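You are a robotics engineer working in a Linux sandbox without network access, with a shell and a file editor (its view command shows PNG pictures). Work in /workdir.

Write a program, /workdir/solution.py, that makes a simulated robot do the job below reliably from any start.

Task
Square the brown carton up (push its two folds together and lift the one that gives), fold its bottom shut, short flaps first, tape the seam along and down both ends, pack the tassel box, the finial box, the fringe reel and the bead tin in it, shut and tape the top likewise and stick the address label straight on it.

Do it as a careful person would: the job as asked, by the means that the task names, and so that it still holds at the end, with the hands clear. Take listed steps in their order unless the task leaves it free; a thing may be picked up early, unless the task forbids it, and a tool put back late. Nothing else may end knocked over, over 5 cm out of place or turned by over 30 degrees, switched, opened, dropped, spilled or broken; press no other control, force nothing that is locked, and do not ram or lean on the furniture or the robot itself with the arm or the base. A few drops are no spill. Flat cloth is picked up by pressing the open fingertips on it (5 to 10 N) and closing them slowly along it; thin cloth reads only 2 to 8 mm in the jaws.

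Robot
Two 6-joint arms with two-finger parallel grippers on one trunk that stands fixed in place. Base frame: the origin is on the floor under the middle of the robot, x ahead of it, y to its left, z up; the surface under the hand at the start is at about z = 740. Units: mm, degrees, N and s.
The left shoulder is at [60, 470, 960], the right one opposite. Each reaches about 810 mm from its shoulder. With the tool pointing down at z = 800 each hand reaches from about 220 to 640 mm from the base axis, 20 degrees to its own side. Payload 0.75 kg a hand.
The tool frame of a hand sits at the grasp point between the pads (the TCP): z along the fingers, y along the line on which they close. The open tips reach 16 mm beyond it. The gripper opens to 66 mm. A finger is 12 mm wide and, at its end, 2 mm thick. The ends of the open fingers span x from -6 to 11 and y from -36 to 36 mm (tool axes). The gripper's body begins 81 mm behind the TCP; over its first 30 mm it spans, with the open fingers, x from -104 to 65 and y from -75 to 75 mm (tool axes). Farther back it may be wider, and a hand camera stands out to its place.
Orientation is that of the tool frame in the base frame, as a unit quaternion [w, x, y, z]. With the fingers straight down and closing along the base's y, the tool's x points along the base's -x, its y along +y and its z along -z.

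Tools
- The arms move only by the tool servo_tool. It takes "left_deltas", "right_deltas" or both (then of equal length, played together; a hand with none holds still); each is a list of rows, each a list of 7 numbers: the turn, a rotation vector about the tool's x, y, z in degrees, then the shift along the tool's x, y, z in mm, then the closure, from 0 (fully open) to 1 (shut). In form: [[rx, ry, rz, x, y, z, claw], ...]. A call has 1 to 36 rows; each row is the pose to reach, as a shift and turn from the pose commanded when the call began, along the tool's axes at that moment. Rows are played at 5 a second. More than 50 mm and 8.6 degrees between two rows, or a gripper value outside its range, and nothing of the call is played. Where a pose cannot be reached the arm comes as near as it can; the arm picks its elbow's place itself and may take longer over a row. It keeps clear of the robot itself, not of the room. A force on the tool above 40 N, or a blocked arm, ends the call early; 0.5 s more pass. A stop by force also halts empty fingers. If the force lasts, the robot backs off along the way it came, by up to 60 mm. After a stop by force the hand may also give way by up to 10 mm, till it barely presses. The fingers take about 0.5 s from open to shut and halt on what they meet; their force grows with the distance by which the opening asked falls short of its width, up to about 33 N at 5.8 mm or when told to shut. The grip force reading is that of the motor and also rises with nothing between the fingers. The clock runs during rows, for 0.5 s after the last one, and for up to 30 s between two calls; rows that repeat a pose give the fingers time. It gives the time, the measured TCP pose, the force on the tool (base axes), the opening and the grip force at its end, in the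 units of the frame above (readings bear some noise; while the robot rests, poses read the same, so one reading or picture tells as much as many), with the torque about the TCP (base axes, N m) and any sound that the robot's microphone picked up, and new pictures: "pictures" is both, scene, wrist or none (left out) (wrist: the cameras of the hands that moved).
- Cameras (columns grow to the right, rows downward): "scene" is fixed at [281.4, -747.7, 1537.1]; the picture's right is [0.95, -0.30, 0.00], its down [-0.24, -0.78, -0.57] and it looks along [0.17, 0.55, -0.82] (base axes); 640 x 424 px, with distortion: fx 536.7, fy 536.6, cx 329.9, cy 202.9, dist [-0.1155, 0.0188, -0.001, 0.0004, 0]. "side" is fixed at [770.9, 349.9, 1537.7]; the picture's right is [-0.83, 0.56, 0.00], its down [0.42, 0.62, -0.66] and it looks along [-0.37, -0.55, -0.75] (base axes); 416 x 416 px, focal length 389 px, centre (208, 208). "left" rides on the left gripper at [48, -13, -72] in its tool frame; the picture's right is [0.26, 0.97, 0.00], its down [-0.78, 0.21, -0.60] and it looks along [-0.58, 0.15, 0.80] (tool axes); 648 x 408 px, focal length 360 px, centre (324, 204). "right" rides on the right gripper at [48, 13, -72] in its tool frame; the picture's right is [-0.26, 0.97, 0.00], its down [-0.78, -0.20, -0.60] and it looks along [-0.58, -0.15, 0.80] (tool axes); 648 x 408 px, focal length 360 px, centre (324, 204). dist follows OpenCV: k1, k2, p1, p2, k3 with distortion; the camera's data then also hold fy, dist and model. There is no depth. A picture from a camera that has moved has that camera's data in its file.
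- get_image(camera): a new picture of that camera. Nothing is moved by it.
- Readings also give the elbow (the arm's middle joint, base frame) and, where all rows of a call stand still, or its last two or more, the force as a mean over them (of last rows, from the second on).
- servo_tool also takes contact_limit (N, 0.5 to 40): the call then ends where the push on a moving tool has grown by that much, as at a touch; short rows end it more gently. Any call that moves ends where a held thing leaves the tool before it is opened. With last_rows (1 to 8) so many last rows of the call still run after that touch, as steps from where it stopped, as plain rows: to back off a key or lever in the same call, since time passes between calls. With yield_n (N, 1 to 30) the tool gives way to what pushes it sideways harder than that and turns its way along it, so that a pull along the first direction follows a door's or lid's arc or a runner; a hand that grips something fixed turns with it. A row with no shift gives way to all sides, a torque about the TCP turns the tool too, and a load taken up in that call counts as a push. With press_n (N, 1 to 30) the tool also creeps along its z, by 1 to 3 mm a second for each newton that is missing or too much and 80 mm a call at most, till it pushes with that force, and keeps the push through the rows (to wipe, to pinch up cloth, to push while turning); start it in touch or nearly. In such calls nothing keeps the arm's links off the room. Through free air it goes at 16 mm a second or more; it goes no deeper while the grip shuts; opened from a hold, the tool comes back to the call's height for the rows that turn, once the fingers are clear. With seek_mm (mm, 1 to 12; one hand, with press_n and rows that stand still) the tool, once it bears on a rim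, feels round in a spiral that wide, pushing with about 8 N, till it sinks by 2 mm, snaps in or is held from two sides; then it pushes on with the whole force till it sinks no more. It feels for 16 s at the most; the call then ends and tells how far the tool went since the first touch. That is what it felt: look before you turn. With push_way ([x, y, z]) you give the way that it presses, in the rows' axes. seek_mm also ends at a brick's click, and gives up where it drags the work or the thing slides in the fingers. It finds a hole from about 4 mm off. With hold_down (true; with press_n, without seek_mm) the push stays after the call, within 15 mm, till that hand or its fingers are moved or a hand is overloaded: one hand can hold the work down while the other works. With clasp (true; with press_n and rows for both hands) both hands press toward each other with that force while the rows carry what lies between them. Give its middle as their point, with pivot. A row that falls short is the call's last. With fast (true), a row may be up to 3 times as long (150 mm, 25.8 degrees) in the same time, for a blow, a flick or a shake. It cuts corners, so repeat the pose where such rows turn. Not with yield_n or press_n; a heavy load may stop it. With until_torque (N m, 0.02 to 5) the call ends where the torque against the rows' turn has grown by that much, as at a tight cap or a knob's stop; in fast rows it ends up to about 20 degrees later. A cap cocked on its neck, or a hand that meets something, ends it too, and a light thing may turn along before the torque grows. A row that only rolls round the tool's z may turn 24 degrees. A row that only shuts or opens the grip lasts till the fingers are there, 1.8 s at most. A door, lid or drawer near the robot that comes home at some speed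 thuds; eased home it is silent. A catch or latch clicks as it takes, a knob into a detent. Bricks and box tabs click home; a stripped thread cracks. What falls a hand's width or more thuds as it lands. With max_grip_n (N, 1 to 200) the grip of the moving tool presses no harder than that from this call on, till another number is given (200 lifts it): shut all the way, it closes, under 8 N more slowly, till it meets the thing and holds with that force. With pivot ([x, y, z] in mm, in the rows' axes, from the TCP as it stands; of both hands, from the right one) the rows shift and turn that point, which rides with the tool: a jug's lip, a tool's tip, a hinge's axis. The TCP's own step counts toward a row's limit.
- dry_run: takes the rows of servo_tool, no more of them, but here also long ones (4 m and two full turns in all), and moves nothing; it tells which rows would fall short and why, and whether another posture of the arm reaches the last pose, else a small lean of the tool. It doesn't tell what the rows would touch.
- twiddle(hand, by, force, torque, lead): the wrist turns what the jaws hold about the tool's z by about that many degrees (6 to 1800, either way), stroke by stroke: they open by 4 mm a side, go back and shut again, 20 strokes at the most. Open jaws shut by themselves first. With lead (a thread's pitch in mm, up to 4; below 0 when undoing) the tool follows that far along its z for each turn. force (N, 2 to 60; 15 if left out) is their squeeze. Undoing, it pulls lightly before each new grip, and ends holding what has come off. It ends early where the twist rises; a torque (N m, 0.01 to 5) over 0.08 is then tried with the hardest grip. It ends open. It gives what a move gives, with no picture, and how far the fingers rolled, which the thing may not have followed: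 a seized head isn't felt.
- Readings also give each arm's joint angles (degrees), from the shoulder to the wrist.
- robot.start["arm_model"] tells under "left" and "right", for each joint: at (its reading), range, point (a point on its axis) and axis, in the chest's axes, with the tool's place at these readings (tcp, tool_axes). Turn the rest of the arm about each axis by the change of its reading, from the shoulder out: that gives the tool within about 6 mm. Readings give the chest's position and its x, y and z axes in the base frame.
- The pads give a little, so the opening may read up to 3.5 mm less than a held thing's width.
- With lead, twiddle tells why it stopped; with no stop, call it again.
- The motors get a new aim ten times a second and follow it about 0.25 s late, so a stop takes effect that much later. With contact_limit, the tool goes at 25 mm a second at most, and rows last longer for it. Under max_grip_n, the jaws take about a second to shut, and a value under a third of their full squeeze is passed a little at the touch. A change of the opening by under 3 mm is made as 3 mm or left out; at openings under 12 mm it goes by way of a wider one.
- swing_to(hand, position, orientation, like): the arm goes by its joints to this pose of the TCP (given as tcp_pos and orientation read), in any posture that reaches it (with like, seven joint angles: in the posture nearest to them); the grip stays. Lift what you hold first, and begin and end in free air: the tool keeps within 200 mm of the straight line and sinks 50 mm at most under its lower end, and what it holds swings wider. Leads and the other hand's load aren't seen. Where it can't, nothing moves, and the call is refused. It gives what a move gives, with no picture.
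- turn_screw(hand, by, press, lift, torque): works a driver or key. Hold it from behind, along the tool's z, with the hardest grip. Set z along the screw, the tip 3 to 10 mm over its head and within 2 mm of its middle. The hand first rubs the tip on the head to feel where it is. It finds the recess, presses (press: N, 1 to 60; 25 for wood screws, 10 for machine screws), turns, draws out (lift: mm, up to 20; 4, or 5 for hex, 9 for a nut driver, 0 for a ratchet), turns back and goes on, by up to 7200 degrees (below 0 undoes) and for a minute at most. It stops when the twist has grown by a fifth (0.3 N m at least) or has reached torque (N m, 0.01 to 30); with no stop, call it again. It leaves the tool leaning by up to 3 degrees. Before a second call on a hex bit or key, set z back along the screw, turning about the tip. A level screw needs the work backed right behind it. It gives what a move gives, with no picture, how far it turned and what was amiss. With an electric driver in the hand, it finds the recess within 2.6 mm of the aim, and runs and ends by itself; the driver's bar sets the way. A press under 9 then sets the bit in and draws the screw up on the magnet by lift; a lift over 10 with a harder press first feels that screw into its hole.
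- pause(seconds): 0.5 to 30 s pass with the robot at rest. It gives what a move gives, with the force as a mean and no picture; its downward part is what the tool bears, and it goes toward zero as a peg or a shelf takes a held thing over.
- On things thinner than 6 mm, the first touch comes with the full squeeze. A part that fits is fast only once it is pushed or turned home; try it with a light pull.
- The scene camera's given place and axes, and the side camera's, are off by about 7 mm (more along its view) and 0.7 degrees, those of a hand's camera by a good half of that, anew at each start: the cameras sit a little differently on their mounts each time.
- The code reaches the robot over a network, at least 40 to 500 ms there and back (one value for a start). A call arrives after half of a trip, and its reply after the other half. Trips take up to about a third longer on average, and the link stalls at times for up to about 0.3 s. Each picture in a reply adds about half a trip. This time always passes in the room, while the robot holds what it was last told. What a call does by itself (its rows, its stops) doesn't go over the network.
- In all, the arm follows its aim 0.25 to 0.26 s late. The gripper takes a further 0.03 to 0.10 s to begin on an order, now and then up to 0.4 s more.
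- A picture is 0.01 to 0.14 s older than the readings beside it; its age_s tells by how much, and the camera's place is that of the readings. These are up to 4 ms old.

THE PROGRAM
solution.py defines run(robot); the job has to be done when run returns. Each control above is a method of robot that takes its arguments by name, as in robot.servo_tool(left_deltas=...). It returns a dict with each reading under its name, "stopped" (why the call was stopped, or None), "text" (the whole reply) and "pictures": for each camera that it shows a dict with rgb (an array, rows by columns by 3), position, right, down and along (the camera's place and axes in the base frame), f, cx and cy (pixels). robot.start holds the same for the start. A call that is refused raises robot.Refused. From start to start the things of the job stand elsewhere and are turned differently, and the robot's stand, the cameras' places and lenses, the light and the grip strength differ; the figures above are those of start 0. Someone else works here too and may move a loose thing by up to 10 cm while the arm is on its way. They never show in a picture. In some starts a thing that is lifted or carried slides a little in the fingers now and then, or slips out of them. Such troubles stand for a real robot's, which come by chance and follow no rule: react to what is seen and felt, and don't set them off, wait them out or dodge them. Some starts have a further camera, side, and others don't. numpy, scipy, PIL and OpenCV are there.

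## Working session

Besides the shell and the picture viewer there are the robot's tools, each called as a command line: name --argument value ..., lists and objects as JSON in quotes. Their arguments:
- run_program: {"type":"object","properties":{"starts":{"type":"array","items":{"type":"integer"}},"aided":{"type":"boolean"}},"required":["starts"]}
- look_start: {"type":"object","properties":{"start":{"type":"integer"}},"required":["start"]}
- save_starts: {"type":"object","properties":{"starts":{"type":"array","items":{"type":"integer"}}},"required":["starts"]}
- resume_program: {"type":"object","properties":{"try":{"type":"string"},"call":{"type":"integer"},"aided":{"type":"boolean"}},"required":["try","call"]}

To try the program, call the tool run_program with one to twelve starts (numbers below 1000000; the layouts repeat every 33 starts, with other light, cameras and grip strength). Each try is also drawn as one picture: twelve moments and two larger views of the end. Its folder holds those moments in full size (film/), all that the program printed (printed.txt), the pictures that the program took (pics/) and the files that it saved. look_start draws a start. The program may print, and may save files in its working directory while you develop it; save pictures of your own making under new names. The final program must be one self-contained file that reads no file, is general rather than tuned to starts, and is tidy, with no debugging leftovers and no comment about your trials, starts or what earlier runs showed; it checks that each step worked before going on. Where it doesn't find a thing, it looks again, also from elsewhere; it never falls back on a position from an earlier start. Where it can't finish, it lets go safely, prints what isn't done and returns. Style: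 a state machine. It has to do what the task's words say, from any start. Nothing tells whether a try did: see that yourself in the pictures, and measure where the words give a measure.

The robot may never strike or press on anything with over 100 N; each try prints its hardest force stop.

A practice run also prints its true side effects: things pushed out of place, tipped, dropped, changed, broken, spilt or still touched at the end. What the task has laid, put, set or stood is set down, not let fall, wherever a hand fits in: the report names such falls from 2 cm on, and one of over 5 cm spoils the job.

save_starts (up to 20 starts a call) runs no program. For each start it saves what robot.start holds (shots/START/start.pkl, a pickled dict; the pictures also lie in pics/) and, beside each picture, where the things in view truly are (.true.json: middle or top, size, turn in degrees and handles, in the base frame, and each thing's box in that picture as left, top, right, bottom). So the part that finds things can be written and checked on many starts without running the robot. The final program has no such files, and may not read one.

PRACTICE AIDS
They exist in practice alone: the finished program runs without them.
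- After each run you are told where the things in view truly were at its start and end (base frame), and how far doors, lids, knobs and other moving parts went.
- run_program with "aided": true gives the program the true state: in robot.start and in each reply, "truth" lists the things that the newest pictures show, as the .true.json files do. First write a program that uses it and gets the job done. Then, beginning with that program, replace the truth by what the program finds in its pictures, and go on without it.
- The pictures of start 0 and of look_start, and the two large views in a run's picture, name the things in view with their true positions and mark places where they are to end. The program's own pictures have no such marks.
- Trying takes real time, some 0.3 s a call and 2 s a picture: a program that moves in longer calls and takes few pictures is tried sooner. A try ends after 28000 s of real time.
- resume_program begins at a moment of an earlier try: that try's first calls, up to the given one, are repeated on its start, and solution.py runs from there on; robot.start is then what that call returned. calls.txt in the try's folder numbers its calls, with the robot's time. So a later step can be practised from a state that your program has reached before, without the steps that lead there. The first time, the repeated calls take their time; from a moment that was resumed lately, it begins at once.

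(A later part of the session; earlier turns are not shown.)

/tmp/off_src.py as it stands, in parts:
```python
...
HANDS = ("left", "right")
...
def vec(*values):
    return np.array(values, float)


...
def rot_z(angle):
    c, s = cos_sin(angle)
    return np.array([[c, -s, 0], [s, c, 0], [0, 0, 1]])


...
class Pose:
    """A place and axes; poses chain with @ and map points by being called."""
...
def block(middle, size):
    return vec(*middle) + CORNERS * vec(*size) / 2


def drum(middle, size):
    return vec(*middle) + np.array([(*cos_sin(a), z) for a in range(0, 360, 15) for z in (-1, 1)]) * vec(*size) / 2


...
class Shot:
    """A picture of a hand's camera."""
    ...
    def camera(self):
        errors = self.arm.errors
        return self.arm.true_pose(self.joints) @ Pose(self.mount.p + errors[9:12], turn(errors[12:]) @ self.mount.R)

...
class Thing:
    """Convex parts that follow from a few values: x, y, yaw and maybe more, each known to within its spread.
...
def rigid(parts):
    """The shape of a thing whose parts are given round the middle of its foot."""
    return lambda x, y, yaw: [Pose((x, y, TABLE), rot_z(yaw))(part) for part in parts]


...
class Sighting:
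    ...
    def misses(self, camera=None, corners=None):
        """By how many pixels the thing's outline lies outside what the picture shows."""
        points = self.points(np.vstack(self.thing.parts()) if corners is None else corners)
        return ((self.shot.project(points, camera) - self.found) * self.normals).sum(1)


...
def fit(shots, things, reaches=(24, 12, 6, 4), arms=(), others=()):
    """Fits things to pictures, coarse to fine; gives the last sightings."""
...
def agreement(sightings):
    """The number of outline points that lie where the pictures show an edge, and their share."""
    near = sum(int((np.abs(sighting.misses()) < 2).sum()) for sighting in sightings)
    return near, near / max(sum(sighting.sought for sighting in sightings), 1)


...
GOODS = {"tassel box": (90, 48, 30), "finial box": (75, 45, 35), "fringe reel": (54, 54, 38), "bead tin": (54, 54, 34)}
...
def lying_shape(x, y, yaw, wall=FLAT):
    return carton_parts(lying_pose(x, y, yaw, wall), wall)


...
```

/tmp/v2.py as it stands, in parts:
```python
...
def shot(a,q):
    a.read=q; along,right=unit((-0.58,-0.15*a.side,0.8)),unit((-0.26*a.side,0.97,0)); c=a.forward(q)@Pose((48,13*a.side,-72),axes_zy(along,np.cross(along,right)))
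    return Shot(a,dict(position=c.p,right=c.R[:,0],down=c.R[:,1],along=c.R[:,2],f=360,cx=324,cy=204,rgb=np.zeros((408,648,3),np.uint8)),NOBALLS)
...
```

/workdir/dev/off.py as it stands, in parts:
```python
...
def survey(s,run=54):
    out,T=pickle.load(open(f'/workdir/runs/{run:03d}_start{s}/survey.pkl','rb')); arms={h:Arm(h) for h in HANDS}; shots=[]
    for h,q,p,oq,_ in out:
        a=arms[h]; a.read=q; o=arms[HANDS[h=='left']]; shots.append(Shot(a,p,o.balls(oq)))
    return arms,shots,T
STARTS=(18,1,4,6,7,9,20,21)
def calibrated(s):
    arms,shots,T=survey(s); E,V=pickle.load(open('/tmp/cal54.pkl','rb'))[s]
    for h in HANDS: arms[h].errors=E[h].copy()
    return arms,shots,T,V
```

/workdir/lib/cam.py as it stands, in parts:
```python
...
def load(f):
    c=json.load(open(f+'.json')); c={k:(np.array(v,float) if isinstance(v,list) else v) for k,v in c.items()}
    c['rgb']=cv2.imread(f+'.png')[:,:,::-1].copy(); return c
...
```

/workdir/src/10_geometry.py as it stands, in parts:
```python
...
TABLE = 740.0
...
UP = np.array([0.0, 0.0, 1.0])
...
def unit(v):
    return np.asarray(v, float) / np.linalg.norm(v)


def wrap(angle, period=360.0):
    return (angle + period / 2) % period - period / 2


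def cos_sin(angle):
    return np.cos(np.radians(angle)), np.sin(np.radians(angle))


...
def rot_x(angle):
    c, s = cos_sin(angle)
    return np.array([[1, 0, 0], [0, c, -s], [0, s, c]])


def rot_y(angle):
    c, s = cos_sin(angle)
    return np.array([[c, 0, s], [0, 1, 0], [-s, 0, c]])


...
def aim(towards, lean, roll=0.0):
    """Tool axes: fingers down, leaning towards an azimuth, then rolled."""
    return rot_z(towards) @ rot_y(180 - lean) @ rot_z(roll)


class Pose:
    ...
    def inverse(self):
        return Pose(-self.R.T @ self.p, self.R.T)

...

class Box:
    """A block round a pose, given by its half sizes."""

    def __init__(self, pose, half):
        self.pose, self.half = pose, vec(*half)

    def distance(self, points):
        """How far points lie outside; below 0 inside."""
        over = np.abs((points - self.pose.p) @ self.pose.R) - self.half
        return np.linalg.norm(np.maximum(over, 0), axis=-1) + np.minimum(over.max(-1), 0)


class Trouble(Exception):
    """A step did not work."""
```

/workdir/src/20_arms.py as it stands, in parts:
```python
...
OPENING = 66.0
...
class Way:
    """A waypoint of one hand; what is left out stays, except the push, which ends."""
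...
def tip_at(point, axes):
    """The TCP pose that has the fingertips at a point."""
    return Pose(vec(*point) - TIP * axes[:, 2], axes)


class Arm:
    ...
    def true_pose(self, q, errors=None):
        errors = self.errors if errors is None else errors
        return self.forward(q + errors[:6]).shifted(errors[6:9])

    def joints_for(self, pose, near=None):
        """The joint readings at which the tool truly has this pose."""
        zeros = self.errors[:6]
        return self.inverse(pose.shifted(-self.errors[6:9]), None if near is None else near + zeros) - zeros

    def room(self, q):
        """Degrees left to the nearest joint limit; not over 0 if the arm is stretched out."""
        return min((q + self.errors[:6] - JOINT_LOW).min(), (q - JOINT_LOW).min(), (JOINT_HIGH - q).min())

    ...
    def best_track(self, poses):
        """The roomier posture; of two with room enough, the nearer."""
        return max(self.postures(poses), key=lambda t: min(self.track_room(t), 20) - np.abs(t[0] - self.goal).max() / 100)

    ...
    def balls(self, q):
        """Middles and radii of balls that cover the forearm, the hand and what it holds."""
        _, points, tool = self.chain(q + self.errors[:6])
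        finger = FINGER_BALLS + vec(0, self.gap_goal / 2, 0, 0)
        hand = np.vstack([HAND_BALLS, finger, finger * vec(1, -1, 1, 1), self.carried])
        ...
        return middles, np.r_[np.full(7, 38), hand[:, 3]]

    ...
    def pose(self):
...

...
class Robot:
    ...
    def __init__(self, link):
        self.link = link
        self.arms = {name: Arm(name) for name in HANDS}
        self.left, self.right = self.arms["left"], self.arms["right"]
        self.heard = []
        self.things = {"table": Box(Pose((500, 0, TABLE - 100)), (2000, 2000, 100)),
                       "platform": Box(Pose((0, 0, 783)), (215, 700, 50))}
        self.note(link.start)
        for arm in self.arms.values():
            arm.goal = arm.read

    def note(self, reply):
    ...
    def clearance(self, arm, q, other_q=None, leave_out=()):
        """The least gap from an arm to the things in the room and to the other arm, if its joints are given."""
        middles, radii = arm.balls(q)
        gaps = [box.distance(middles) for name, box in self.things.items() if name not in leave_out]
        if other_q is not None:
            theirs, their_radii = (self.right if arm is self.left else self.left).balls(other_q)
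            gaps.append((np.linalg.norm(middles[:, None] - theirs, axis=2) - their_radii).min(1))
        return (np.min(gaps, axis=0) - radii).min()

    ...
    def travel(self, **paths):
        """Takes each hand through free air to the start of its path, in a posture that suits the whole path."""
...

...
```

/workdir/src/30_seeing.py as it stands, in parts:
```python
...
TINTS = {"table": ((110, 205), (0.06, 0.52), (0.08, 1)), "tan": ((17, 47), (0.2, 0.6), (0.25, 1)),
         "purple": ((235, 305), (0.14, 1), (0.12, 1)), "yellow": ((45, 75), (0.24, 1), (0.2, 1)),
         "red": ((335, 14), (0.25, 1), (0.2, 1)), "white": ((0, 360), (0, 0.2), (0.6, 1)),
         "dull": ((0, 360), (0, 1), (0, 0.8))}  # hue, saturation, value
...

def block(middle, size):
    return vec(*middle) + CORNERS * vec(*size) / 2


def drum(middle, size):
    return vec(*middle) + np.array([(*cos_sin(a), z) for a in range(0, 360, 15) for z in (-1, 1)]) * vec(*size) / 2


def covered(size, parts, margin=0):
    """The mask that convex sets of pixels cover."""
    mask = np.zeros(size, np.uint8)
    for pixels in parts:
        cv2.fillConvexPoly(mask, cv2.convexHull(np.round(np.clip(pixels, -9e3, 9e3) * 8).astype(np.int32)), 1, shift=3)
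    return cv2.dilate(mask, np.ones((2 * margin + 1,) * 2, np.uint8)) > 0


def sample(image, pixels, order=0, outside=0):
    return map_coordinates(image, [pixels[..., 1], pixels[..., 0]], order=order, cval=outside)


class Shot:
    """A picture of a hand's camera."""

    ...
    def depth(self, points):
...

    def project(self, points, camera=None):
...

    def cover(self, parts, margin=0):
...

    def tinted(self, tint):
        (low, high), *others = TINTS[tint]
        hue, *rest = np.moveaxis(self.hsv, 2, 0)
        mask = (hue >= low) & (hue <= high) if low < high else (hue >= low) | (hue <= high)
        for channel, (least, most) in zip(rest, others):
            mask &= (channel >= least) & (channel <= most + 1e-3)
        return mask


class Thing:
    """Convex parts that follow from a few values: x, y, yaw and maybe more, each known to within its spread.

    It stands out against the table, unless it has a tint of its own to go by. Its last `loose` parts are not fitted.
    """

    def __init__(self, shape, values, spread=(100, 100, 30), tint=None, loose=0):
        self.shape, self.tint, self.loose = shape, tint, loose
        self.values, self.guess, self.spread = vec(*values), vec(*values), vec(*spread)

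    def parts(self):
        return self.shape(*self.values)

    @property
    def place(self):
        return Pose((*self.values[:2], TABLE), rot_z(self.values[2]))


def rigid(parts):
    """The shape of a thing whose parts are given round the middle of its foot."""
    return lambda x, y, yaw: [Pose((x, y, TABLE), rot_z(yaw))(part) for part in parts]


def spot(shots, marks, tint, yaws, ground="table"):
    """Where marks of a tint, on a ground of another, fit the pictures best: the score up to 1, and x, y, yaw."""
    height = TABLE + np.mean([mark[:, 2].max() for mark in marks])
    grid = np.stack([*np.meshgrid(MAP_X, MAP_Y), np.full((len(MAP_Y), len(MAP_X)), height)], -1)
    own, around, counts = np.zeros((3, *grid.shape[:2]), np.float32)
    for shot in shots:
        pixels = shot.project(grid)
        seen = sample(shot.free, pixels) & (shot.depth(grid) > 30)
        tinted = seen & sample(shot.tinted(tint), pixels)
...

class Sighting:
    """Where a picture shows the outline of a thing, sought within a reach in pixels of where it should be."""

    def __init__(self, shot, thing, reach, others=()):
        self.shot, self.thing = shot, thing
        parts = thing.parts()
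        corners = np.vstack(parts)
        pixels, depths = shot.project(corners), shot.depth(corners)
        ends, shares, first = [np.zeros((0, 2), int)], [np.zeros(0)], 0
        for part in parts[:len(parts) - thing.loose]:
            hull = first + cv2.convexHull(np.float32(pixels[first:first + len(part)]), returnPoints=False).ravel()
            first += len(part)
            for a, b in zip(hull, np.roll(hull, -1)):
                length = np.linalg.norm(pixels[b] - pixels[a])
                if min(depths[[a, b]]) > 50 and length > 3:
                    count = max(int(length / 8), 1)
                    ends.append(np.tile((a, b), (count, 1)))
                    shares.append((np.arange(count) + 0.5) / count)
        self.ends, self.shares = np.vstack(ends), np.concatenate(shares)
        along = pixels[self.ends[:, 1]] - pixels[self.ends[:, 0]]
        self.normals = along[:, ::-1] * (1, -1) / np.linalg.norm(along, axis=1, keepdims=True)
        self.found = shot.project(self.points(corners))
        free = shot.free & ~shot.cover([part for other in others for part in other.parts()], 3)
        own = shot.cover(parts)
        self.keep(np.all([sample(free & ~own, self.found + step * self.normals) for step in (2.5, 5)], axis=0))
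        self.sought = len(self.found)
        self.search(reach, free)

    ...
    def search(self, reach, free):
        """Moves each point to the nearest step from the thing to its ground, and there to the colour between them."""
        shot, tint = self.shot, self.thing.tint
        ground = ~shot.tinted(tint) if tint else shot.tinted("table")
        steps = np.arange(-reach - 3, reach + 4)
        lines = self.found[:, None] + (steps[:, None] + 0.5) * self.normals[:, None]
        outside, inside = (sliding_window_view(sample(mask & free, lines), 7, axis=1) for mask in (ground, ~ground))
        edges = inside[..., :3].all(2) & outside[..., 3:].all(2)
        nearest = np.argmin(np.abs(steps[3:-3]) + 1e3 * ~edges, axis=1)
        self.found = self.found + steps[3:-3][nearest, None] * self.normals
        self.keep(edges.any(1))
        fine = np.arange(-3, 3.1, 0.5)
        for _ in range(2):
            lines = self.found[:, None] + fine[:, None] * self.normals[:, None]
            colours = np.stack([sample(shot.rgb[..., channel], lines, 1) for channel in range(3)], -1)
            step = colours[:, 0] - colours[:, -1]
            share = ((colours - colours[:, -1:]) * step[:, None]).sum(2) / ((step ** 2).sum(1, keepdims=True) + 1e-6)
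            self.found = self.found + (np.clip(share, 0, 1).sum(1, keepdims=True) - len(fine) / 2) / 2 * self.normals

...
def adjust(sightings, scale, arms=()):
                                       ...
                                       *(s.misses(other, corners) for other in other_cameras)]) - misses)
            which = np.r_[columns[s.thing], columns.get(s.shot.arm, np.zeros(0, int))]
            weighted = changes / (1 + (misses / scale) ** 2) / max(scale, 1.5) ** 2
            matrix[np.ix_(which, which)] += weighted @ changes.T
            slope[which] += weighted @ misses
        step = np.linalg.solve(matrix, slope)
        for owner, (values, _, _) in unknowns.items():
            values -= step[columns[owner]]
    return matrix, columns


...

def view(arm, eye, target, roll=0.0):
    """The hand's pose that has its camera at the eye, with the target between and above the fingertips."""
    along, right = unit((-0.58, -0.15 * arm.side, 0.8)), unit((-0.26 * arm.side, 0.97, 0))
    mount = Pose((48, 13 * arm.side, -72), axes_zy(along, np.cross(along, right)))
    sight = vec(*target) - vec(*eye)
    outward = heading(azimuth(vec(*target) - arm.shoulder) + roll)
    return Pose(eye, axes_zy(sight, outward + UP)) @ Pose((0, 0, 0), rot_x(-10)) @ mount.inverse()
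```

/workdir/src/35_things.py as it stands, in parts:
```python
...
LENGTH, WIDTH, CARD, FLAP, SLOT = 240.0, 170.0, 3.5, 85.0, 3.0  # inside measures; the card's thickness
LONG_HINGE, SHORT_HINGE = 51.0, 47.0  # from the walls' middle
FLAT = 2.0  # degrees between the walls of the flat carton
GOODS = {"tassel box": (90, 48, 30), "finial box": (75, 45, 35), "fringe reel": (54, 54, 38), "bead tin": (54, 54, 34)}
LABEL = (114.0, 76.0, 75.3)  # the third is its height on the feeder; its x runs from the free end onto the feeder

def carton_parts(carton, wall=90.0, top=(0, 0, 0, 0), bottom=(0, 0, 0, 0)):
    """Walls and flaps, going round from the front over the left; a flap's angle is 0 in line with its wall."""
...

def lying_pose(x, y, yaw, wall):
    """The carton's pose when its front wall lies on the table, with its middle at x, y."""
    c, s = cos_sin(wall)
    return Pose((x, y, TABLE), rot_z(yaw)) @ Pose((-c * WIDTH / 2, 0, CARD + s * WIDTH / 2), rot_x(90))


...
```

View /workdir/v/a.png

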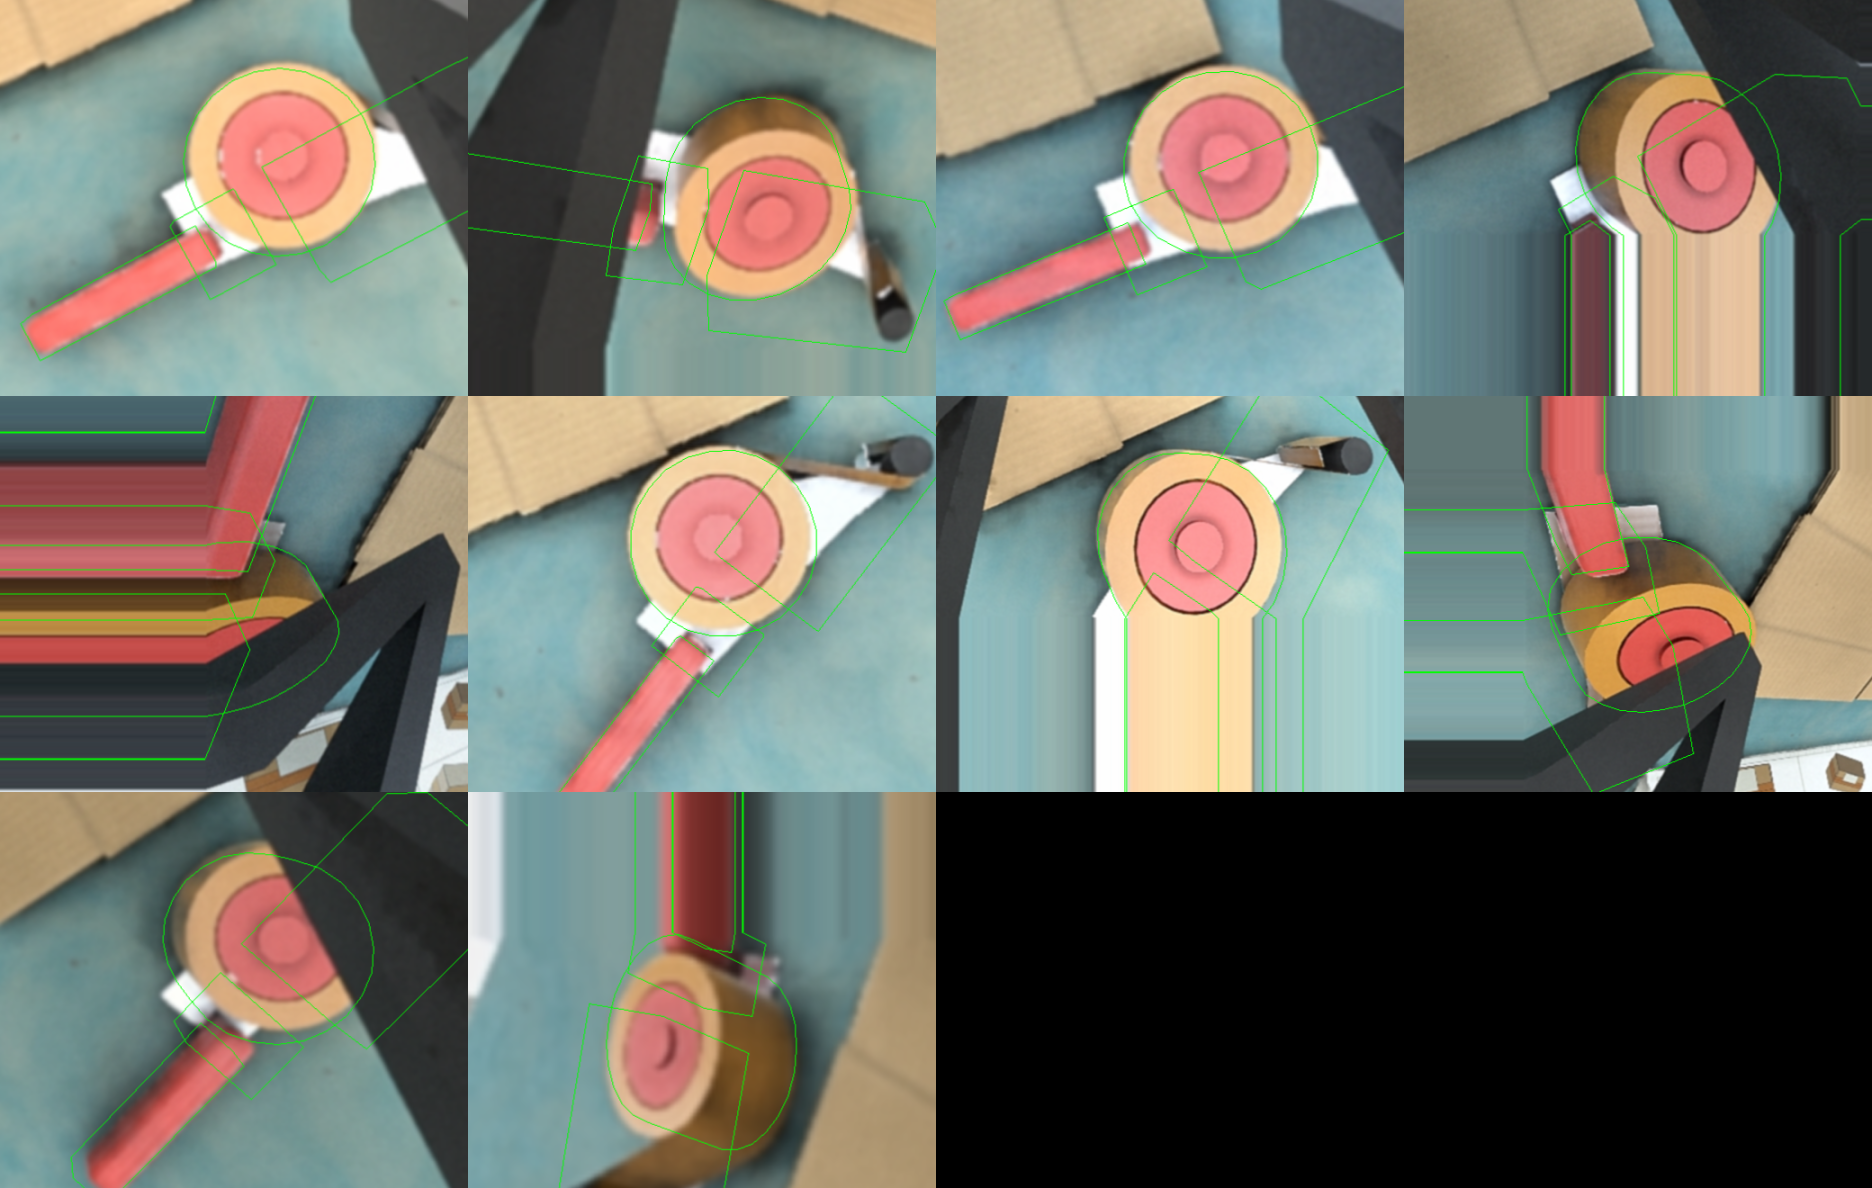

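```bash
cd /workdir; cat > /tmp/v8.py <<'E'
exec(open('/workdir/dev/off.py').read())
np.set_printoptions(precision=2)
TN={'label':'address label','carton':'brown carton','tape gun':'red tape gun',**{g:g for g in GOODS}}
P=dict(rx=34,ry=9,rd=110,rz=29,rh=48,hx=-153,hy=-17,hw=26,hh=28,hc=5,ox=141.5,oy=-50.5,od=24,oh=50, tl=90,tw=48,th=30,fl=75,fw=45,fh=35,rd_=54,rh_=38,bd=48,bh=34,ll=114,lw=76,lh=75.3, cx=0,cy=0,cl=0,cw=0,cz=0,wall=2)
def gun_parts():
    p=P; c=p['hc']
    handle=np.vstack([block(((p['hx']-30)/2,p['hy'],29),(-30-p['hx'],w,h)) for w,h in ((p['hw'],p['hh']-2*c),(p['hw']-2*c,p['hh']))])
    return [drum((p['rx'],p['ry'],p['rz']),(p['rd'],p['rd'],p['rh'])),handle,drum((p['ox'],p['oy'],29),(p['od'],p['od'],p['oh'])),
            block((-10,-4,2),(76,62,4)),block((105,-24,27),(70,52,54))]
def cshape(x,y,yaw):
    parts=lying_shape(0,0,0,P['wall']); S=vec(1+P['cl']/410,1+P['cw']/272,1)
    return [Pose((x,y,0),rot_z(yaw))(p*S+vec(P['cx'],P['cy'],P['cz'])) for p in parts]
R=lambda f:(lambda x,y,yaw:rigid(f())(x,y,yaw))
SH={'tape gun':R(gun_parts),'carton':cshape,'tassel box':R(lambda:[block((0,0,P['th']/2),(P['tl'],P['tw'],P['th']))]),'finial box':R(lambda:[block((0,0,P['fh']/2),(P['fl'],P['fw'],P['fh']))]),
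 'fringe reel':R(lambda:[drum((0,0,P['rh_']/2),(P['rd_'],P['rd_'],P['rh_']))]),'bead tin':R(lambda:[drum((0,0,P['bh']),(P['bd'],P['bd'],.1))]),'label':R(lambda:[block((0,0,P['lh']),(P['ll'],P['lw'],.1))])}
def tinted(self,tint,_t=Shot.tinted):
    if tint=='white':
        v=self.hsv[...,2]; tb=np.median(v[_t(self,'table')&self.free]); return (v>tb+.45*(1-tb))&(self.hsv[...,1]<.25)
    return _t(self,tint)
Shot.tinted=tinted
D={}
for s in STARTS:
    arms,shots,T,V=calibrated(s)
    th={n:Thing(SH[n],(*T[TN[n]]['centre'][:2],T[TN[n]]['yaw']+{'carton':180,'label':90}.get(n,0)),(.3,.3,.3),'white' if n in('label','bead tin') else None,2 if n=='tape gun' else 0) for n in SH}
    fit(shots,list(th.values()),(20,12,6),list(arms.values())); D[s]=(arms,shots,th)
for it in range(3):
    S=[]
    for s,(arms,shots,th) in D.items(): S+=[x for x in fit(shots,list(th.values()),(5,),list(arms.values())) if len(x.found)]
    cam={x.shot:x.shot.camera() for x in S}; K=list(P); p0=vec(*P.values())
    def f(p):
        P.update(zip(K,p)); co={t:np.vstack(t.parts()) for t in {x.thing for x in S}}
        return np.concatenate([*(x.misses(cam[x.shot],co[x.thing]) for x in S),(p-p0)/3])
    r=least_squares(f,p0,loss='cauchy',max_nfev=5,diff_step=None); f(r.x)
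    print({k:round(float(v),1) for k,v in P.items()},np.median(np.abs(r.fun)))
    print({n:round(agreement([x for x in S if x.thing.shape is SH[n]])[1],2) for n in SH})
pickle.dump({s:({h:a.errors for h,a in arms.items()},{n:t.values for n,t in th.items()}) for s,(arms,shots,th) in D.items()},open('/workdir/dev/ref54.pkl','wb'))
C=json.load(open('/workdir/dev/cal.json'))
for s in (18,1):
    for h in HANDS: print(D[s][0][h].errors,'\n',vec(*C[str(s)][h]))
E
time python3 /tmp/v8.py
```

```text
{'rx': 34.9, 'ry': 9.9, 'rd': 108.8, 'rz': 28.7, 'rh': 47.9, 'hx': -152.8, 'hy': -16.9, 'hw': 24.4, 'hh': 29.1, 'hc': 4.2, 'ox': 141.0, 'oy': -50.7, 'od': 23.7, 'oh': 50.0, 'tl': 89.7, 'tw': 47.7, 'th': 29.4, 'fl': 74.9, 'fw': 44.9, 'fh': 35.2, 'rd_': 54.3, 'rh_': 37.8, 'bd': 53.7, 'bh': 33.6, 'll': 114.4, 'lw': 76.4, 'lh': 75.0, 'cx': 0.0, 'cy': 0.1, 'cl': 0.1, 'cw': 0.2, 'cz': 0.3, 'wall': 1.9} 0.45876033900462343
{'tape gun': 0.79, 'carton': 0.9, 'tassel box': 0.87, 'finial box': 0.91, 'fringe reel': 0.89, 'bead tin': 0.92, 'label': 0.94}
{'rx': 35.3, 'ry': 10.4, 'rd': 107.8, 'rz': 28.8, 'rh': 49.4, 'hx': -152.5, 'hy': -16.8, 'hw': 22.1, 'hh': 31.6, 'hc': 3.2, 'ox': 140.4, 'oy': -49.7, 'od': 23.6, 'oh': 51.5, 'tl': 89.7, 'tw': 47.8, 'th': 29.2, 'fl': 74.9, 'fw': 44.9, 'fh': 35.2, 'rd_': 54.3, 'rh_': 37.7, 'bd': 52.2, 'bh': 33.7, 'll': 114.6, 'lw': 76.6, 'lh': 74.9, 'cx': 0.0, 'cy': 0.1, 'cl': 0.2, 'cw': 0.4, 'cz': 0.5, 'wall': 1.9} 0.41404707559344445
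{'tape gun': 0.82, 'carton': 0.9, 'tassel box': 0.87, 'finial box': 0.91, 'fringe reel': 0.89, 'bead tin': 0.98, 'label': 0.94}
{'rx': 35.6, 'ry': 10.5, 'rd': 107.8, 'rz': 29.0, 'rh': 49.4, 'hx': -152.4, 'hy': -16.8, 'hw': 21.6, 'hh': 31.8, 'hc': 2.9, 'ox': 140.4, 'oy': -49.3, 'od': 23.3, 'oh': 52.3, 'tl': 89.8, 'tw': 47.8, 'th': 29.2, 'fl': 74.9, 'fw': 44.8, 'fh': 35.2, 'rd_': 54.4, 'rh_': 37.7, 'bd': 52.1, 'bh': 33.7, 'll': 114.7, 'lw': 76.7, 'lh': 74.8, 'cx': 0.0, 'cy': 0.2, 'cl': 0.2, 'cw': 0.5, 'cz': 0.6, 'wall': 1.8} 0.4078172185515636
{'tape gun': 0.83, 'carton': 0.9, 'tassel box': 0.87, 'finial box': 0.92, 'fringe reel': 0.89, 'bead tin': 0.99, 'label': 0.94}
[ 0.4   0.29  0.08 -1.63 -1.09  1.29 -2.39 -1.43  2.59  3.2   3.74 -2.2  -0.2  -0.28 -0.09] 
 [ 0.43  0.22  0.05 -1.59 -1.12  1.28 -2.17 -0.73  1.46  2.66  3.86 -1.22 -0.23 -0.29 -0.08]
[-0.29 -0.03  0.37  0.86  1.49 -1.04  7.12 -0.6   2.4   1.53  1.99 -0.46 -0.   -0.3  -0.06] 
 [-0.3  -0.05  0.43  0.9   1.47 -0.98  8.04 -1.02  3.01  1.16  2.67 -0.19  0.11 -0.28 -0.1 ]
[-0.87  0.26 -0.54  3.   -0.23  1.62 -1.68  2.22  1.6  -3.05  1.39  1.84 -0.43  0.03 -0.07] 
 [-0.8   0.08 -0.52  3.01 -0.17  1.62 -0.14  2.35  0.31 -3.92  2.24  3.25 -0.32 -0.02 -0.06]
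[ 0.94  0.08 -0.72 -3.56 -0.93  0.44 -7.29  4.51 -4.3  -0.58  0.95  2.42  0.2  -0.2   0.01] 
 [ 1.06  0.31 -0.77 -3.53 -1.07  0.43 -7.38  2.98 -1.12 -0.17  1.19  4.3   0.33 -0.34 -0.  ]
real	0m41.915s
user	0m41.784s
sys	0m0.831s
```

```bash
cd /workdir
for r in 049 050 051 053; do echo "## $r"; awk '/^def run/{f=1} f' runs/${r}_start18/solution.py | cut -c1-260; done
```

```text
## 049
def run(robot):
    d=Dev(robot,state=(45,213)); r=d.r; L,R=r.left,r.right
    r.things['feeder']=Box(Pose((566,130,777)),(59,60,38)); r.things['gun']=Box(Pose((459,-533,769),rot_z(5)),(155,65,29))
    for n in GOODS: note_good(r,n,true_good(d,n))
    def say(t):
        if hasattr(d,'dry'): return
        d.show(); d.pic('side',tag=t)
    def at(K,tag):
        place_carton(r,K); setK(d,K,lb=90,rb=90,fb=90,bb=90); d.pic('side',tag=tag); d.save(); K=d.mem['K']=true_up(d,K); place_carton(r,K); return K
    K=P_(404,-118,876,132,180); place_carton(r,K); setK(d,K,lb=90,rb=90,fb=90,bb=90); d.mem['held']=1
    K2=P_(400,-130,876,100,180); slide_carton(r,K,K2,4,say); K=at(K2,'slid'); d.mem['held']=1
    import sys
    E=P_(385,-130,793,100,0.5)
    turn_carton(r,K,E,range(-30,31,10),(0,25),say); E=at(E,'up'); d.mem['held']=1
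    if not hasattr(d,'dry') and abs(d.T['brown carton']['centre'][2]-793)>5: return
    P=P_(362,-75,793,112,0); slide_carton(r,E,P,4,say); E=at(P,'slid')
    r.travel(right=[tip_at((400,-400,950),aim(45,20))])
    for n in GOODS:
        print(n,pick(r,n,true_good(d,n)),L.gap); stow(r,n,E); d.pic('side','left',tag=n[:4]); goods(d); d.save()
    d.mem['held']=1; P=P_(400,-140,793,131,0); slide_carton(r,E,P,4,say); E=at(P,'slid'); goods(d)


## 050
def run(robot):
    d=Dev(robot,state=(49,235)); r=d.r; L,R=r.left,r.right; E=d.mem['K']=true_up(d,d.mem['K']); place_carton(r,E)
    def say(t):
        if hasattr(d,'dry'): return
        d.pic('side',tag=None); F=Pose((*E.p[:2],747),rot_z(E.yaw+180)).inverse(); i=d.T['brown carton inside']
        print(d.spy.n,t,'tip',F(L.pose((0,0,TIP))),'rail',F(L.pose((0,0,-96))),'gap',L.gap,'cart',F(i['top'])[:2],i['yaw'],*[f"{n[:4]} {F(d.T[n]['centre'])} {d.T[n]['yaw']:.0f} {d.T[n]['tilt']}" for n in GOODS if d.T[n]['centre'][1]<100 and n in d.spy.fresh]);
    r.travel(right=[tip_at((400,-400,950),aim(45,20))])
    for n in GOODS:
        print(n,pick(r,n,true_good(d,n)),L.gap); stow(r,n,E,say if 'box' in n else lambda t:say(t) if t in('set','out') else 0); d.save(); E=d.mem['K']=true_up(d,E); place_carton(r,E)
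    d.pic('side','left',tag='packed')
    d.mem['held']=1; P=P_(400,-140,793,131,0); slide_carton(r,E,P,4); d.pic('side',tag='slid'); goods(d); d.mem['K']=E=true_up(d,P); place_carton(r,E); d.save()


## 051
def run(robot):
    d=Dev(robot,state=(50,311)); r=d.r; L,R=r.left,r.right; E=d.mem['K']; d.mem['held']=0; S=d.mem['S']=seam_of(E)
    fold_short_flaps(r,S); d.pic('side','left','right',tag='shorts'); goods(d); d.save()
    E=d.mem['K']=true_up(d,E); S=d.mem['S']=seam_of(E); d.mem['fl']=dict(lt=88,rt=88)
    fold_long_flaps(r,S,lambda t:d.pic('side',tag=t)); d.pic('side',tag='shut'); d.save()
    d.mem['fl']=dict(lt=90,rt=90,ft=90,bt=90)
    E=d.mem['K']=true_up(d,E); S=d.mem['S']=seam_of(E); place_carton(r,E,0)
    r.things.pop('gun',None)
    grip,q=take_gun(r,Pose((459,-533,769),rot_z(5))); d.mem.update(grip=grip,q=q); d.save()
    if hasattr(d,'dry'): R.carry={k:grip.inverse()(v) for k,v in gun_points().items()}
    print(tape_seam(r,S,grip,lambda t:None)); d.pic('side',tag='taped'); d.save()
    return_gun(r,q); R.carry={}; d.pic('side',tag='gun'); d.save()


## 053
def run(robot):
    d=Dev(robot,state=(51,359)); r=d.r; L,R=r.left,r.right; E=d.mem['K']=Pose((403,-135.5,792),rot_z(132.5)); S=seam_of(E); place_carton(r,E,0); R.carry={}
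    Lb=Pose((540,130,815),rot_z(0)); spot=d.mem['spot']=S@LABEL_SPOT
    g=label_grip(r,Lb,spot); print(azimuth(g.R[:,2]),g.R[:,1])
    take_label(r,Lb,g); stick_label(r,spot,g,lambda t:lab(d,t))
    r.set_gap(R,66,1); r.travel(right=[look_at(R,spot.p,90,35,220)]); lab(d,'end',('right','side')); d.save()
```

```bash
cd /workdir; cp -r src /tmp/src_old; python3 - <<'E'
import re
s=open('src/10_geometry.py').read()
a=s.index('class Box:'); b=s.index('class Trouble')
s=s[:a]+'''def block(middle, size):
    return vec(*middle) + np.array(list(product((-0.5, 0.5), repeat=3))) * size


def drum(middle, size):
    return vec(*middle) + np.array([(*cos_sin(a), z) for a in range(0, 360, 15) for z in (-1, 1)]) * size / 2


class Solid:
    """Blocks along a pose's axes, one round each of the parts (sets of points in that pose's frame)."""

    def __init__(self, pose, *parts):
        low, high = np.array([(part.min(0), part.max(0)) for part in parts]).swapaxes(0, 1)
        self.pose, self.middles, self.halves = pose, (high + low) / 2, (high - low) / 2

    def distance(self, points):
        """How far points lie outside; below 0 inside."""
        over = np.abs(((points - self.pose.p) @ self.pose.R)[:, None] - self.middles) - self.halves
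        return (np.linalg.norm(np.maximum(over, 0), axis=2) + np.minimum(over.max(2), 0)).min(1)


'''+s[b:]
open('src/10_geometry.py','w').write(s)

s=open('src/20_arms.py').read()
a=s.index('        self.things = {"table"'); b=s.index('        self.note(link.start)')
s=s[:a]+'''        self.things = {"table": Solid(Pose(TABLE * UP), block((500, 0, -100), (4000, 4000, 200))),
                       "platform": Solid(Pose(TABLE * UP), block((0, 0, 43), (430, 1400, 100))),
                       "leaflet": Solid(Pose((610, -230, TABLE), rot_y(28)), block((100, 0, 150), (200, 500, 300)))}
'''+s[b:]
s=s.replace("gaps = [box.distance(middles) for name, box in self.things.items() if name not in leave_out]","gaps = [solid.distance(middles) for name, solid in self.things.items() if name not in leave_out]")
open('src/20_arms.py','w').write(s)

s=open('src/30_seeing.py').read()
a=s.index('TINTS = '); b=s.index('def covered(')
s=s[:a]+'''TINTS = {"table": ((110, 205), (0.06, 0.52), 0.08), "tan": ((17, 47), (0.2, 0.6), 0.25),
         "purple": ((235, 320), (0.12, 1), 0.12), "yellow": ((45, 75), (0.15, 1), 0.2),
         "red": ((335, 14), (0.25, 1), 0.2)}  # hue, saturation, least value
ERROR_SPREAD = vec(1.5, 0.6, 0.6, 3, 1.2, 1.5, 5, 5, 3, 3, 3, 3, 0.3, 0.3, 0.3)
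CELL = 2.5  # of the map of the table
MAP = np.stack(np.meshgrid(np.arange(130, 830, CELL), np.arange(-880, 520, CELL), 0.0), -1)[:, :, 0]


'''+s[b:]
a=s.index('    def tinted('); b=s.index('class Sighting')
s=s[:a]+'''    def tinted(self, tint):
        hue, saturation, value = np.moveaxis(self.hsv, 2, 0)
        if tint == "white":
            table = np.median(np.append(value[self.tinted("table")], 0.6))
            return (value > 0.45 + 0.55 * table) & (saturation < 0.25)
        if tint == "not white":
            return ~self.tinted("white")
        if tint == "pale":  # glare bleaches yellow
            return self.tinted("white") | self.tinted("yellow")
        (low, high), (weakest, strongest), darkest = TINTS[tint]
        return ((hue - low) % 360 <= (high - low) % 360) & (saturation >= weakest) & (saturation <= strongest) & (value >= darkest)

    def beside(self, things):
        """Where the picture is free of the robot and of these things."""
        return self.free & ~self.cover([part for thing in things for part in thing.parts()], 3)


class Look:
    """How a kind of thing shows.

    Its shape gives convex parts for x, y, yaw and `more` values, each a usual value and its spread; the last `loose`
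    parts are too rough to be fitted. It is spotted by marks of a tint on a ground, at one of its yaws.
    """

    def __init__(self, shape, marks, tint, yaws, more=(), ground="table", loose=0):
        self.shape, self.marks, self.tint, self.yaws = shape, marks, tint, yaws
        self.more, self.ground, self.loose = np.reshape(more, (-1, 2)), ground, loose


class Thing:
    """A thing of some look at some place."""

    def __init__(self, look, x, y, yaw):
        self.look = look
        self.guess = vec(x, y, yaw, *look.more[:, 0])
        self.spread = vec(100, 100, 30 if len(look.yaws) > 1 else 0.01, *look.more[:, 1])
        self.values = self.guess.copy()

    def parts(self):
        return self.look.shape(*self.values)

    @property
    def place(self):
        return on_table(*self.values[:3])


def on_table(x, y, yaw):
    return Pose((x, y, TABLE), rot_z(yaw))


def rigid(*parts):
    """The shape of a thing whose parts are given round the middle of its foot."""
    return lambda x, y, yaw: [on_table(x, y, yaw)(part) for part in parts]


def tint_maps(shots, height, tints, others):
    """For the cells of the map at a height: whether any picture shows them, and the share in which they have each tint."""
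    counts, *votes = np.zeros((1 + len(tints), *MAP.shape[:2]), np.float32)
    for shot in shots:
        pixels = shot.project(MAP + height * UP)
        seen = sample(shot.beside(others), pixels) & (shot.depth(MAP + height * UP) > 30)
        counts += seen
        for tint, vote in zip(tints, votes):
            vote += seen & sample(shot.tinted(tint), pixels)
    return [np.minimum(counts, 1), *(vote / np.maximum(counts, 1) for vote in votes)]


def spot(shots, look, others=(), count=3):
    """The things of a look where its marks fit the pictures best, each with a score of up to 1."""
    def mean(image, mask):
        return cv2.filter2D(image, -1, mask / mask.sum(), borderType=cv2.BORDER_CONSTANT)

    height = TABLE + np.mean([mark[:, 2].max() for mark in look.marks])
    seen, own, ground = tint_maps(shots, height, (look.tint, look.ground), others)
    half = int(max(np.linalg.norm(mark[:, :2], axis=1).max() for mark in look.marks) / CELL) + 9
    scores = []
    for yaw in look.yaws:
        outline = [(mark @ rot_z(yaw).T)[:, :2] / CELL + half for mark in look.marks]
        inside, near, far = (covered((2 * half + 1,) * 2, outline, margin) for margin in (0, 2, 7))
        scores.append(mean(own, inside) * mean(ground - own, far & ~near) / np.maximum(mean(seen, far & ~near), 0.5))
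    best, found = np.max(scores, axis=0), []
    for _ in range(count):
        _, score, _, (column, row) = cv2.minMaxLoc(best)
        yaw = look.yaws[np.argmax([image[row, column] for image in scores])]
        found.append((score, Thing(look, *MAP[row, column, :2], yaw)))
        cv2.circle(best, (column, row), 14, 0, -1)
    return found


'''+s[b:]
s=s.replace("parts[:len(parts) - thing.loose]","parts[:len(parts) - thing.look.loose]")
s=s.replace('''        free = shot.free & ~shot.cover([part for other in others for part in other.parts()], 3)
        own = shot.cover(parts)
''','''        free, own = shot.beside(others), shot.cover(parts)
''')
s=s.replace('''        shot, tint = self.shot, self.thing.tint
        ground = ~shot.tinted(tint) if tint else shot.tinted("table")
''','''        shot = self.shot
        ground = shot.tinted("not white" if self.thing.look.tint == "white" else self.thing.look.ground)
''')
s=s.replace("    return matrix, columns\n","")
s=s.replace('''def view(arm,''','''def locate(shots, look, others=(), expected=None):
    """The thing of this look that the pictures show, or None; it is first sought where it is expected."""
    def worth(thing):
        near, share = agreement(fit(shots, [thing], (30, 15, 8, 4), others=others))
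        return share * min(near / 20, 1)

    if expected is not None:
        thing = Thing(look, *expected)
        if worth(thing) > 0.6:
            return thing
    rated = [(worth(thing), score, thing) for score, thing in spot(shots, look, others) if score > 0.12]
    return max(((fitting * score, thing) for fitting, score, thing in rated if fitting > 0.55),
               key=lambda pair: pair[0], default=(0, None))[1]


def view(arm,''')
open('src/30_seeing.py','w').write(s)

s=open('src/35_things.py').read()
a=s.index('def lying_pose(')
s=s[:a]+'''def pose_of(stance):
    """A stance is x, y, z, yaw and the roll about the carton's length."""
    return Pose(stance[:3], rot_z(stance[3]) @ rot_x(stance[4]))


def lying_stance(x, y, yaw, wall):
    """That of the carton whose front wall lies on the table, with its middle at x, y."""
    c, s = cos_sin(wall)
    return vec(*on_table(x, y, yaw)((-c * WIDTH / 2, 0, CARD + s * WIDTH / 2)), yaw, 90)


def lying_look(wall, spread):
    def shape(x, y, yaw, wall):
        return carton_parts(pose_of(lying_stance(x, y, yaw, wall)), wall)

    c, s = cos_sin(wall)
    marks = [block((-c * WIDTH / 2, 0, 5), (LENGTH + c * WIDTH, 268, 10 + s * WIDTH))]
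    return Look(shape, marks, "tan", range(45, 136, 3), [(wall, spread)])


def standing_look(end, short, long):
    """The carton with that end up and its flaps there at about these angles."""
    def shape(x, y, yaw, wall, *flaps):
        return carton_parts(Pose((x, y, STANDING[end]), rot_z(yaw)), wall, flaps, [90 * (end == "top")] * 4)

    marks = [block((0, 0, STANDING[end] - TABLE), (LENGTH, WIDTH, 1))]
    return Look(shape, marks, "tan", range(70, 161, 6), [(90, 2), *[(long, 6), (short, 4)] * 2])


def good_look(name, tint):
    length, width, height = size = GOODS[name]
    part = (block if length > width else drum)((0, 0, height / 2), size)
    if tint == "white":
        part = drum((0, 0, height), (length - 2, width - 2, 0.1))
    return Look(rigid(part), [part], tint, range(0, 180, 10 if length > width else 180))


GUN_HANDLE = np.vstack([block((-91.3, -17, 29), size) for size in ((122.5, 22, 26), (122.5, 16, 32))])
GUN_PARTS = (drum((35.5, 10.5, 29), (108, 108, 49)), GUN_HANDLE, drum((140.5, -49.5, 29), (23.5, 23.5, 52)),
             block((-10, -4, 2), (76, 62, 4)), block((102, -22, 27), (70, 56, 54)))
LABEL_SHEET = block((0, 0, 0), (*LABEL[:2], 0.1))
FEEDER_PARTS = (LABEL_SHEET + LABEL[2] * UP, block((26, 0, LABEL[2] / 2), (118, 120, LABEL[2] - 1)))
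LOOKS = {"carton": lying_look(FLAT, 0.3),
         "label": Look(rigid(*FEEDER_PARTS), FEEDER_PARTS[:1], "white", range(-85, 91, 5), ground="not white", loose=1),
         "tape gun": Look(rigid(*GUN_PARTS), [drum((35.5, 10.5, 29), (72, 72, 50)), GUN_HANDLE], "red", range(-90, 91, 5), loose=2),
         "tassel box": good_look("tassel box", "purple"), "fringe reel": good_look("fringe reel", "tan"),
         "finial box": good_look("finial box", "pale"), "bead tin": good_look("bead tin", "white")}
'''
s=s.replace("FLAT = 2.0 ","STANDING = {\"bottom\": 876.0, \"top\": 792.5}  # the height of the walls' middle with that end up\nFLAT = 2.0 ").replace("LABEL = (114.0, 76.0, 75.3)","LABEL = (114.5, 76.5, 75.0)")
open('src/35_things.py','w').write(s)
s=open('src/30_seeing.py').read()
s=s.replace("        free, own = shot.beside(others), shot.cover(parts)\n","        free, own = shot.beside(others), shot.cover(parts[:1] if thing.look.tint == \"white\" else parts)\n")
open('src/30_seeing.py','w').write(s)
E
cat > src/38_survey.py <<'E'
# ---------------------------------------------------------------- looking round

SURVEY = (  # for the left and the right camera: its place, the spot on the table that it looks at, its roll
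    (((280, 230, 1300), (390, 0), 120), ((450, -510, 1300), (430, -400), -120)),
    (((280, 240, 1260), (370, 180), 90), ((330, -250, 1300), (510, -170), -120)),
    (((400, 20, 1010), (490, -110), 90), ((500, -380, 1180), (390, -110), -120)),
    (((490, 160, 1020), (410, -10), 120), ((390, -370, 1040), (490, -310), -150)),
    (((250, 320, 1000), (470, -100), -150), ((490, -200, 1010), (440, -120), 30)),
    (((350, 50, 1050), (450, 90), -120), ((270, -620, 1010), (400, -180), -120)),
    (((440, 340, 990), (450, -120), 150), ((250, -140, 990), (450, -230), 60)))
LOOKOUTS = {"left": ((330, 290), (540, 230), (340, 60), (540, 20), (400, -130)),
            "right": ((540, -640), (420, -520), (520, -330), (400, -130))}  # spots that are searched from above


def snap(robot, arm):
    other = robot.left if arm is robot.right else robot.right
    return Shot(arm, robot.link.get_image(camera=arm.name)["pictures"][arm.name], other.balls(other.read))


def look_from(robot, **poses):
    robot.travel(**{name: [Way(pose, OPENING)] for name, pose in poses.items()})
    return [snap(robot, robot.arms[name]) for name in poses]


def best_view(robot, arm, eye, target):
    """Of the hand's poses with the camera at the eye, the one that suits the arm."""
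    def worth(pose):
        q = arm.best_track([pose])[0]
        return min(arm.room(q), q[4] - 10, robot.clearance(arm, q) / 2, 20) - np.abs(q - arm.goal).max() / 30

    return max((view(arm, eye, target, roll) for roll in range(-180, 180, 30)), key=worth)


def overview(robot, arm, spot, height=480):
    """The hand's pose for a look down on a spot (x, y) of the table."""
    target = vec(*spot[:2], TABLE)
    back = (arm.shoulder - target) * (1, 1, 0)
    return best_view(robot, arm, target + unit(back) * max(np.linalg.norm(back) - 430, 60) + height * UP, target)


def carton_view(robot, arm, middle):
    """The hand's pose for a look at the carton from its own side."""
    return best_view(robot, arm, vec(middle[0] - 40, middle[1] - 360 * arm.side, middle[2] + 340), middle)


def calibrate(shots, arms):
    """Finds the errors of the arms' readings: those with which all pictures agree on where the things lie."""
    spotted = {name: spot(shots[:4], LOOKS[name], count=1)[0] for name in ("carton", "label", "tassel box", "fringe reel")}
    things = [thing for name, (score, thing) in spotted.items() if name == "carton" or score > 0.45]
    fit(shots[:4], things, (48, 32), arms)
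    for count in range(4, len(shots) + 1, 2):
        fit(shots[:count], things, (24, 12), arms)
    if agreement(fit(shots, things[:1], (6,), arms, things))[1] < 0.6:
        raise Trouble("the pictures do not agree on a flat carton")
    seen = {"carton": things[0]}
    for name in [name for name in LOOKS if name not in seen]:
        thing = locate([shot for shot in shots if shot.camera().R[2, 2] < -0.75], LOOKS[name], list(seen.values()))
        if thing:
            seen[name] = thing
    fit(shots, list(seen.values()), (6, 4, 4), arms)
    return seen
E
cat >> dev/off.py <<'E'
TN={'label':'address label','carton':'brown carton','tape gun':'red tape gun',**{g:g for g in GOODS}}
def report(th,T):
    o=[]
    for n,t in th.items():
        if TN[n] not in T: continue
        u=T[TN[n]]; dy=wrap(t.values[2]-u['yaw']-{'carton':180,'label':90}.get(n,0),180 if 'box' in n else 360) if t.spread[2]>1 else 0
        o.append(f'{n[:4]} {t.values[0]-u["centre"][0]:.0f} {t.values[1]-u["centre"][1]:.0f} {dy:.1f}')
    return ' | '.join(o)
E
cat > /tmp/v9.py <<'E'
exec(open('/workdir/dev/off.py').read())
REF=pickle.load(open('/workdir/dev/ref54.pkl','rb'))
for s in STARTS:
    arms,shots,T=survey(s); t0=time.process_time(); seen=calibrate(shots,list(arms.values()))
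    E,V=REF[s]; G=on_table(*V['carton'][:3])@seen['carton'].place.inverse(); o=[]
    for h,poses in (('left',[tip_at((400,-10,745),aim(-85,38,-90)),tip_at((350,200,750),aim(-60,15)),tip_at((370,-90,930),aim(-49,40))]),('right',[tip_at((400,-420,745),aim(90,25,90)),tip_at((400,-140,900),aim(131,35)),tip_at((450,-560,758),aim(0,36,180))])):
        a=arms[h]
        for p in poses: q=a.joints_for(p); o.append((G(p((0,0,16)))-a.true_pose(q,E[h])((0,0,16))).round().astype(int))
    print(s,'cpu',round(time.process_time()-t0),report(seen,T),[n for n in LOOKS if n not in seen]); print('    ',*o)
E
python3 /tmp/v9.py
```

```text
18 cpu 15 cart -4 -2 -0.5 | labe -1 -3 -0.3 | tape -7 -2 -0.5 | tass -1 -1 -0.1 | frin -2 -2 0.0 | fini -1 -3 -1.1 | bead -0 -1 0.0 []
     [0 0 0] [0 0 0] [0 0 0] [0 0 0] [0 0 0] [0 0 0]
1 cpu 14 cart 4 -2 0.1 | labe 4 -2 -0.2 | tass 5 -2 0.2 | frin 3 -1 0.0 | fini 4 -2 -0.1 | bead 4 -2 0.0 ['tape gun']
     [ 0  0 -1] [0 0 0] [ 1 -1 -1] [ 1  0 -1] [ 0  0 -1] [ 1  0 -1]
4 cpu 15 cart -7 -7 -1.4 | labe -2 -8 -0.7 | tape -11 -7 -0.6 | tass -4 -4 -1.1 | frin -0 -7 0.0 | fini -1 -5 -0.5 | bead -2 -6 0.0 []
     [0 0 0] [0 0 0] [ 0 -1  0] [0 0 0] [0 0 0] [0 0 0]
6 cpu 14 cart -2 -3 -0.0 | labe -1 -5 -0.2 | tape -4 -4 -0.6 | tass -1 -3 -0.7 | frin -1 -3 0.0 | fini 0 -3 -0.6 | bead -1 -4 0.0 []
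     [0 0 0] [0 0 0] [0 0 0] [0 0 0] [0 0 0] [0 0 0]
7 cpu 15 cart 2 -1 0.1 | labe 2 -1 0.1 | tape 2 -1 -0.4 | tass 2 -1 -0.6 | frin 2 -1 0.0 | fini 3 -1 -0.0 | bead 1 -1 0.0 []
     [0 0 0] [0 0 0] [0 0 0] [0 0 0] [0 0 0] [0 0 0]
9 cpu 15 cart -3 -5 -1.1 | labe -2 -6 -1.2 | tape -7 -5 -0.6 | tass -1 -4 -1.3 | frin 1 -3 0.0 | fini 2 -4 -0.9 | bead -0 -6 0.0 []
     [0 0 0] [0 0 0] [ 0 -1  0] [0 0 0] [0 0 0] [1 0 0]
20 cpu 15 cart 1 2 0.9 | labe -0 2 0.8 | tape 5 3 0.3 | tass 0 1 -0.1 | frin 0 2 0.0 | bead 0 1 0.0 ['finial box']
     [0 0 0] [1 0 0] [0 0 0] [0 0 0] [0 0 0] [0 0 0]
21 cpu 14 cart -2 -3 -0.2 | labe 0 -4 -0.9 | tape -4 -4 -0.1 | tass -0 -3 -0.8 | frin -1 -4 0.0 | fini 3 -2 -0.3 | bead 0 -4 0.0 []
     [0 0 0] [0 0 0] [0 0 0] [0 0 0] [ 0  0 -1] [0 0 0]
```

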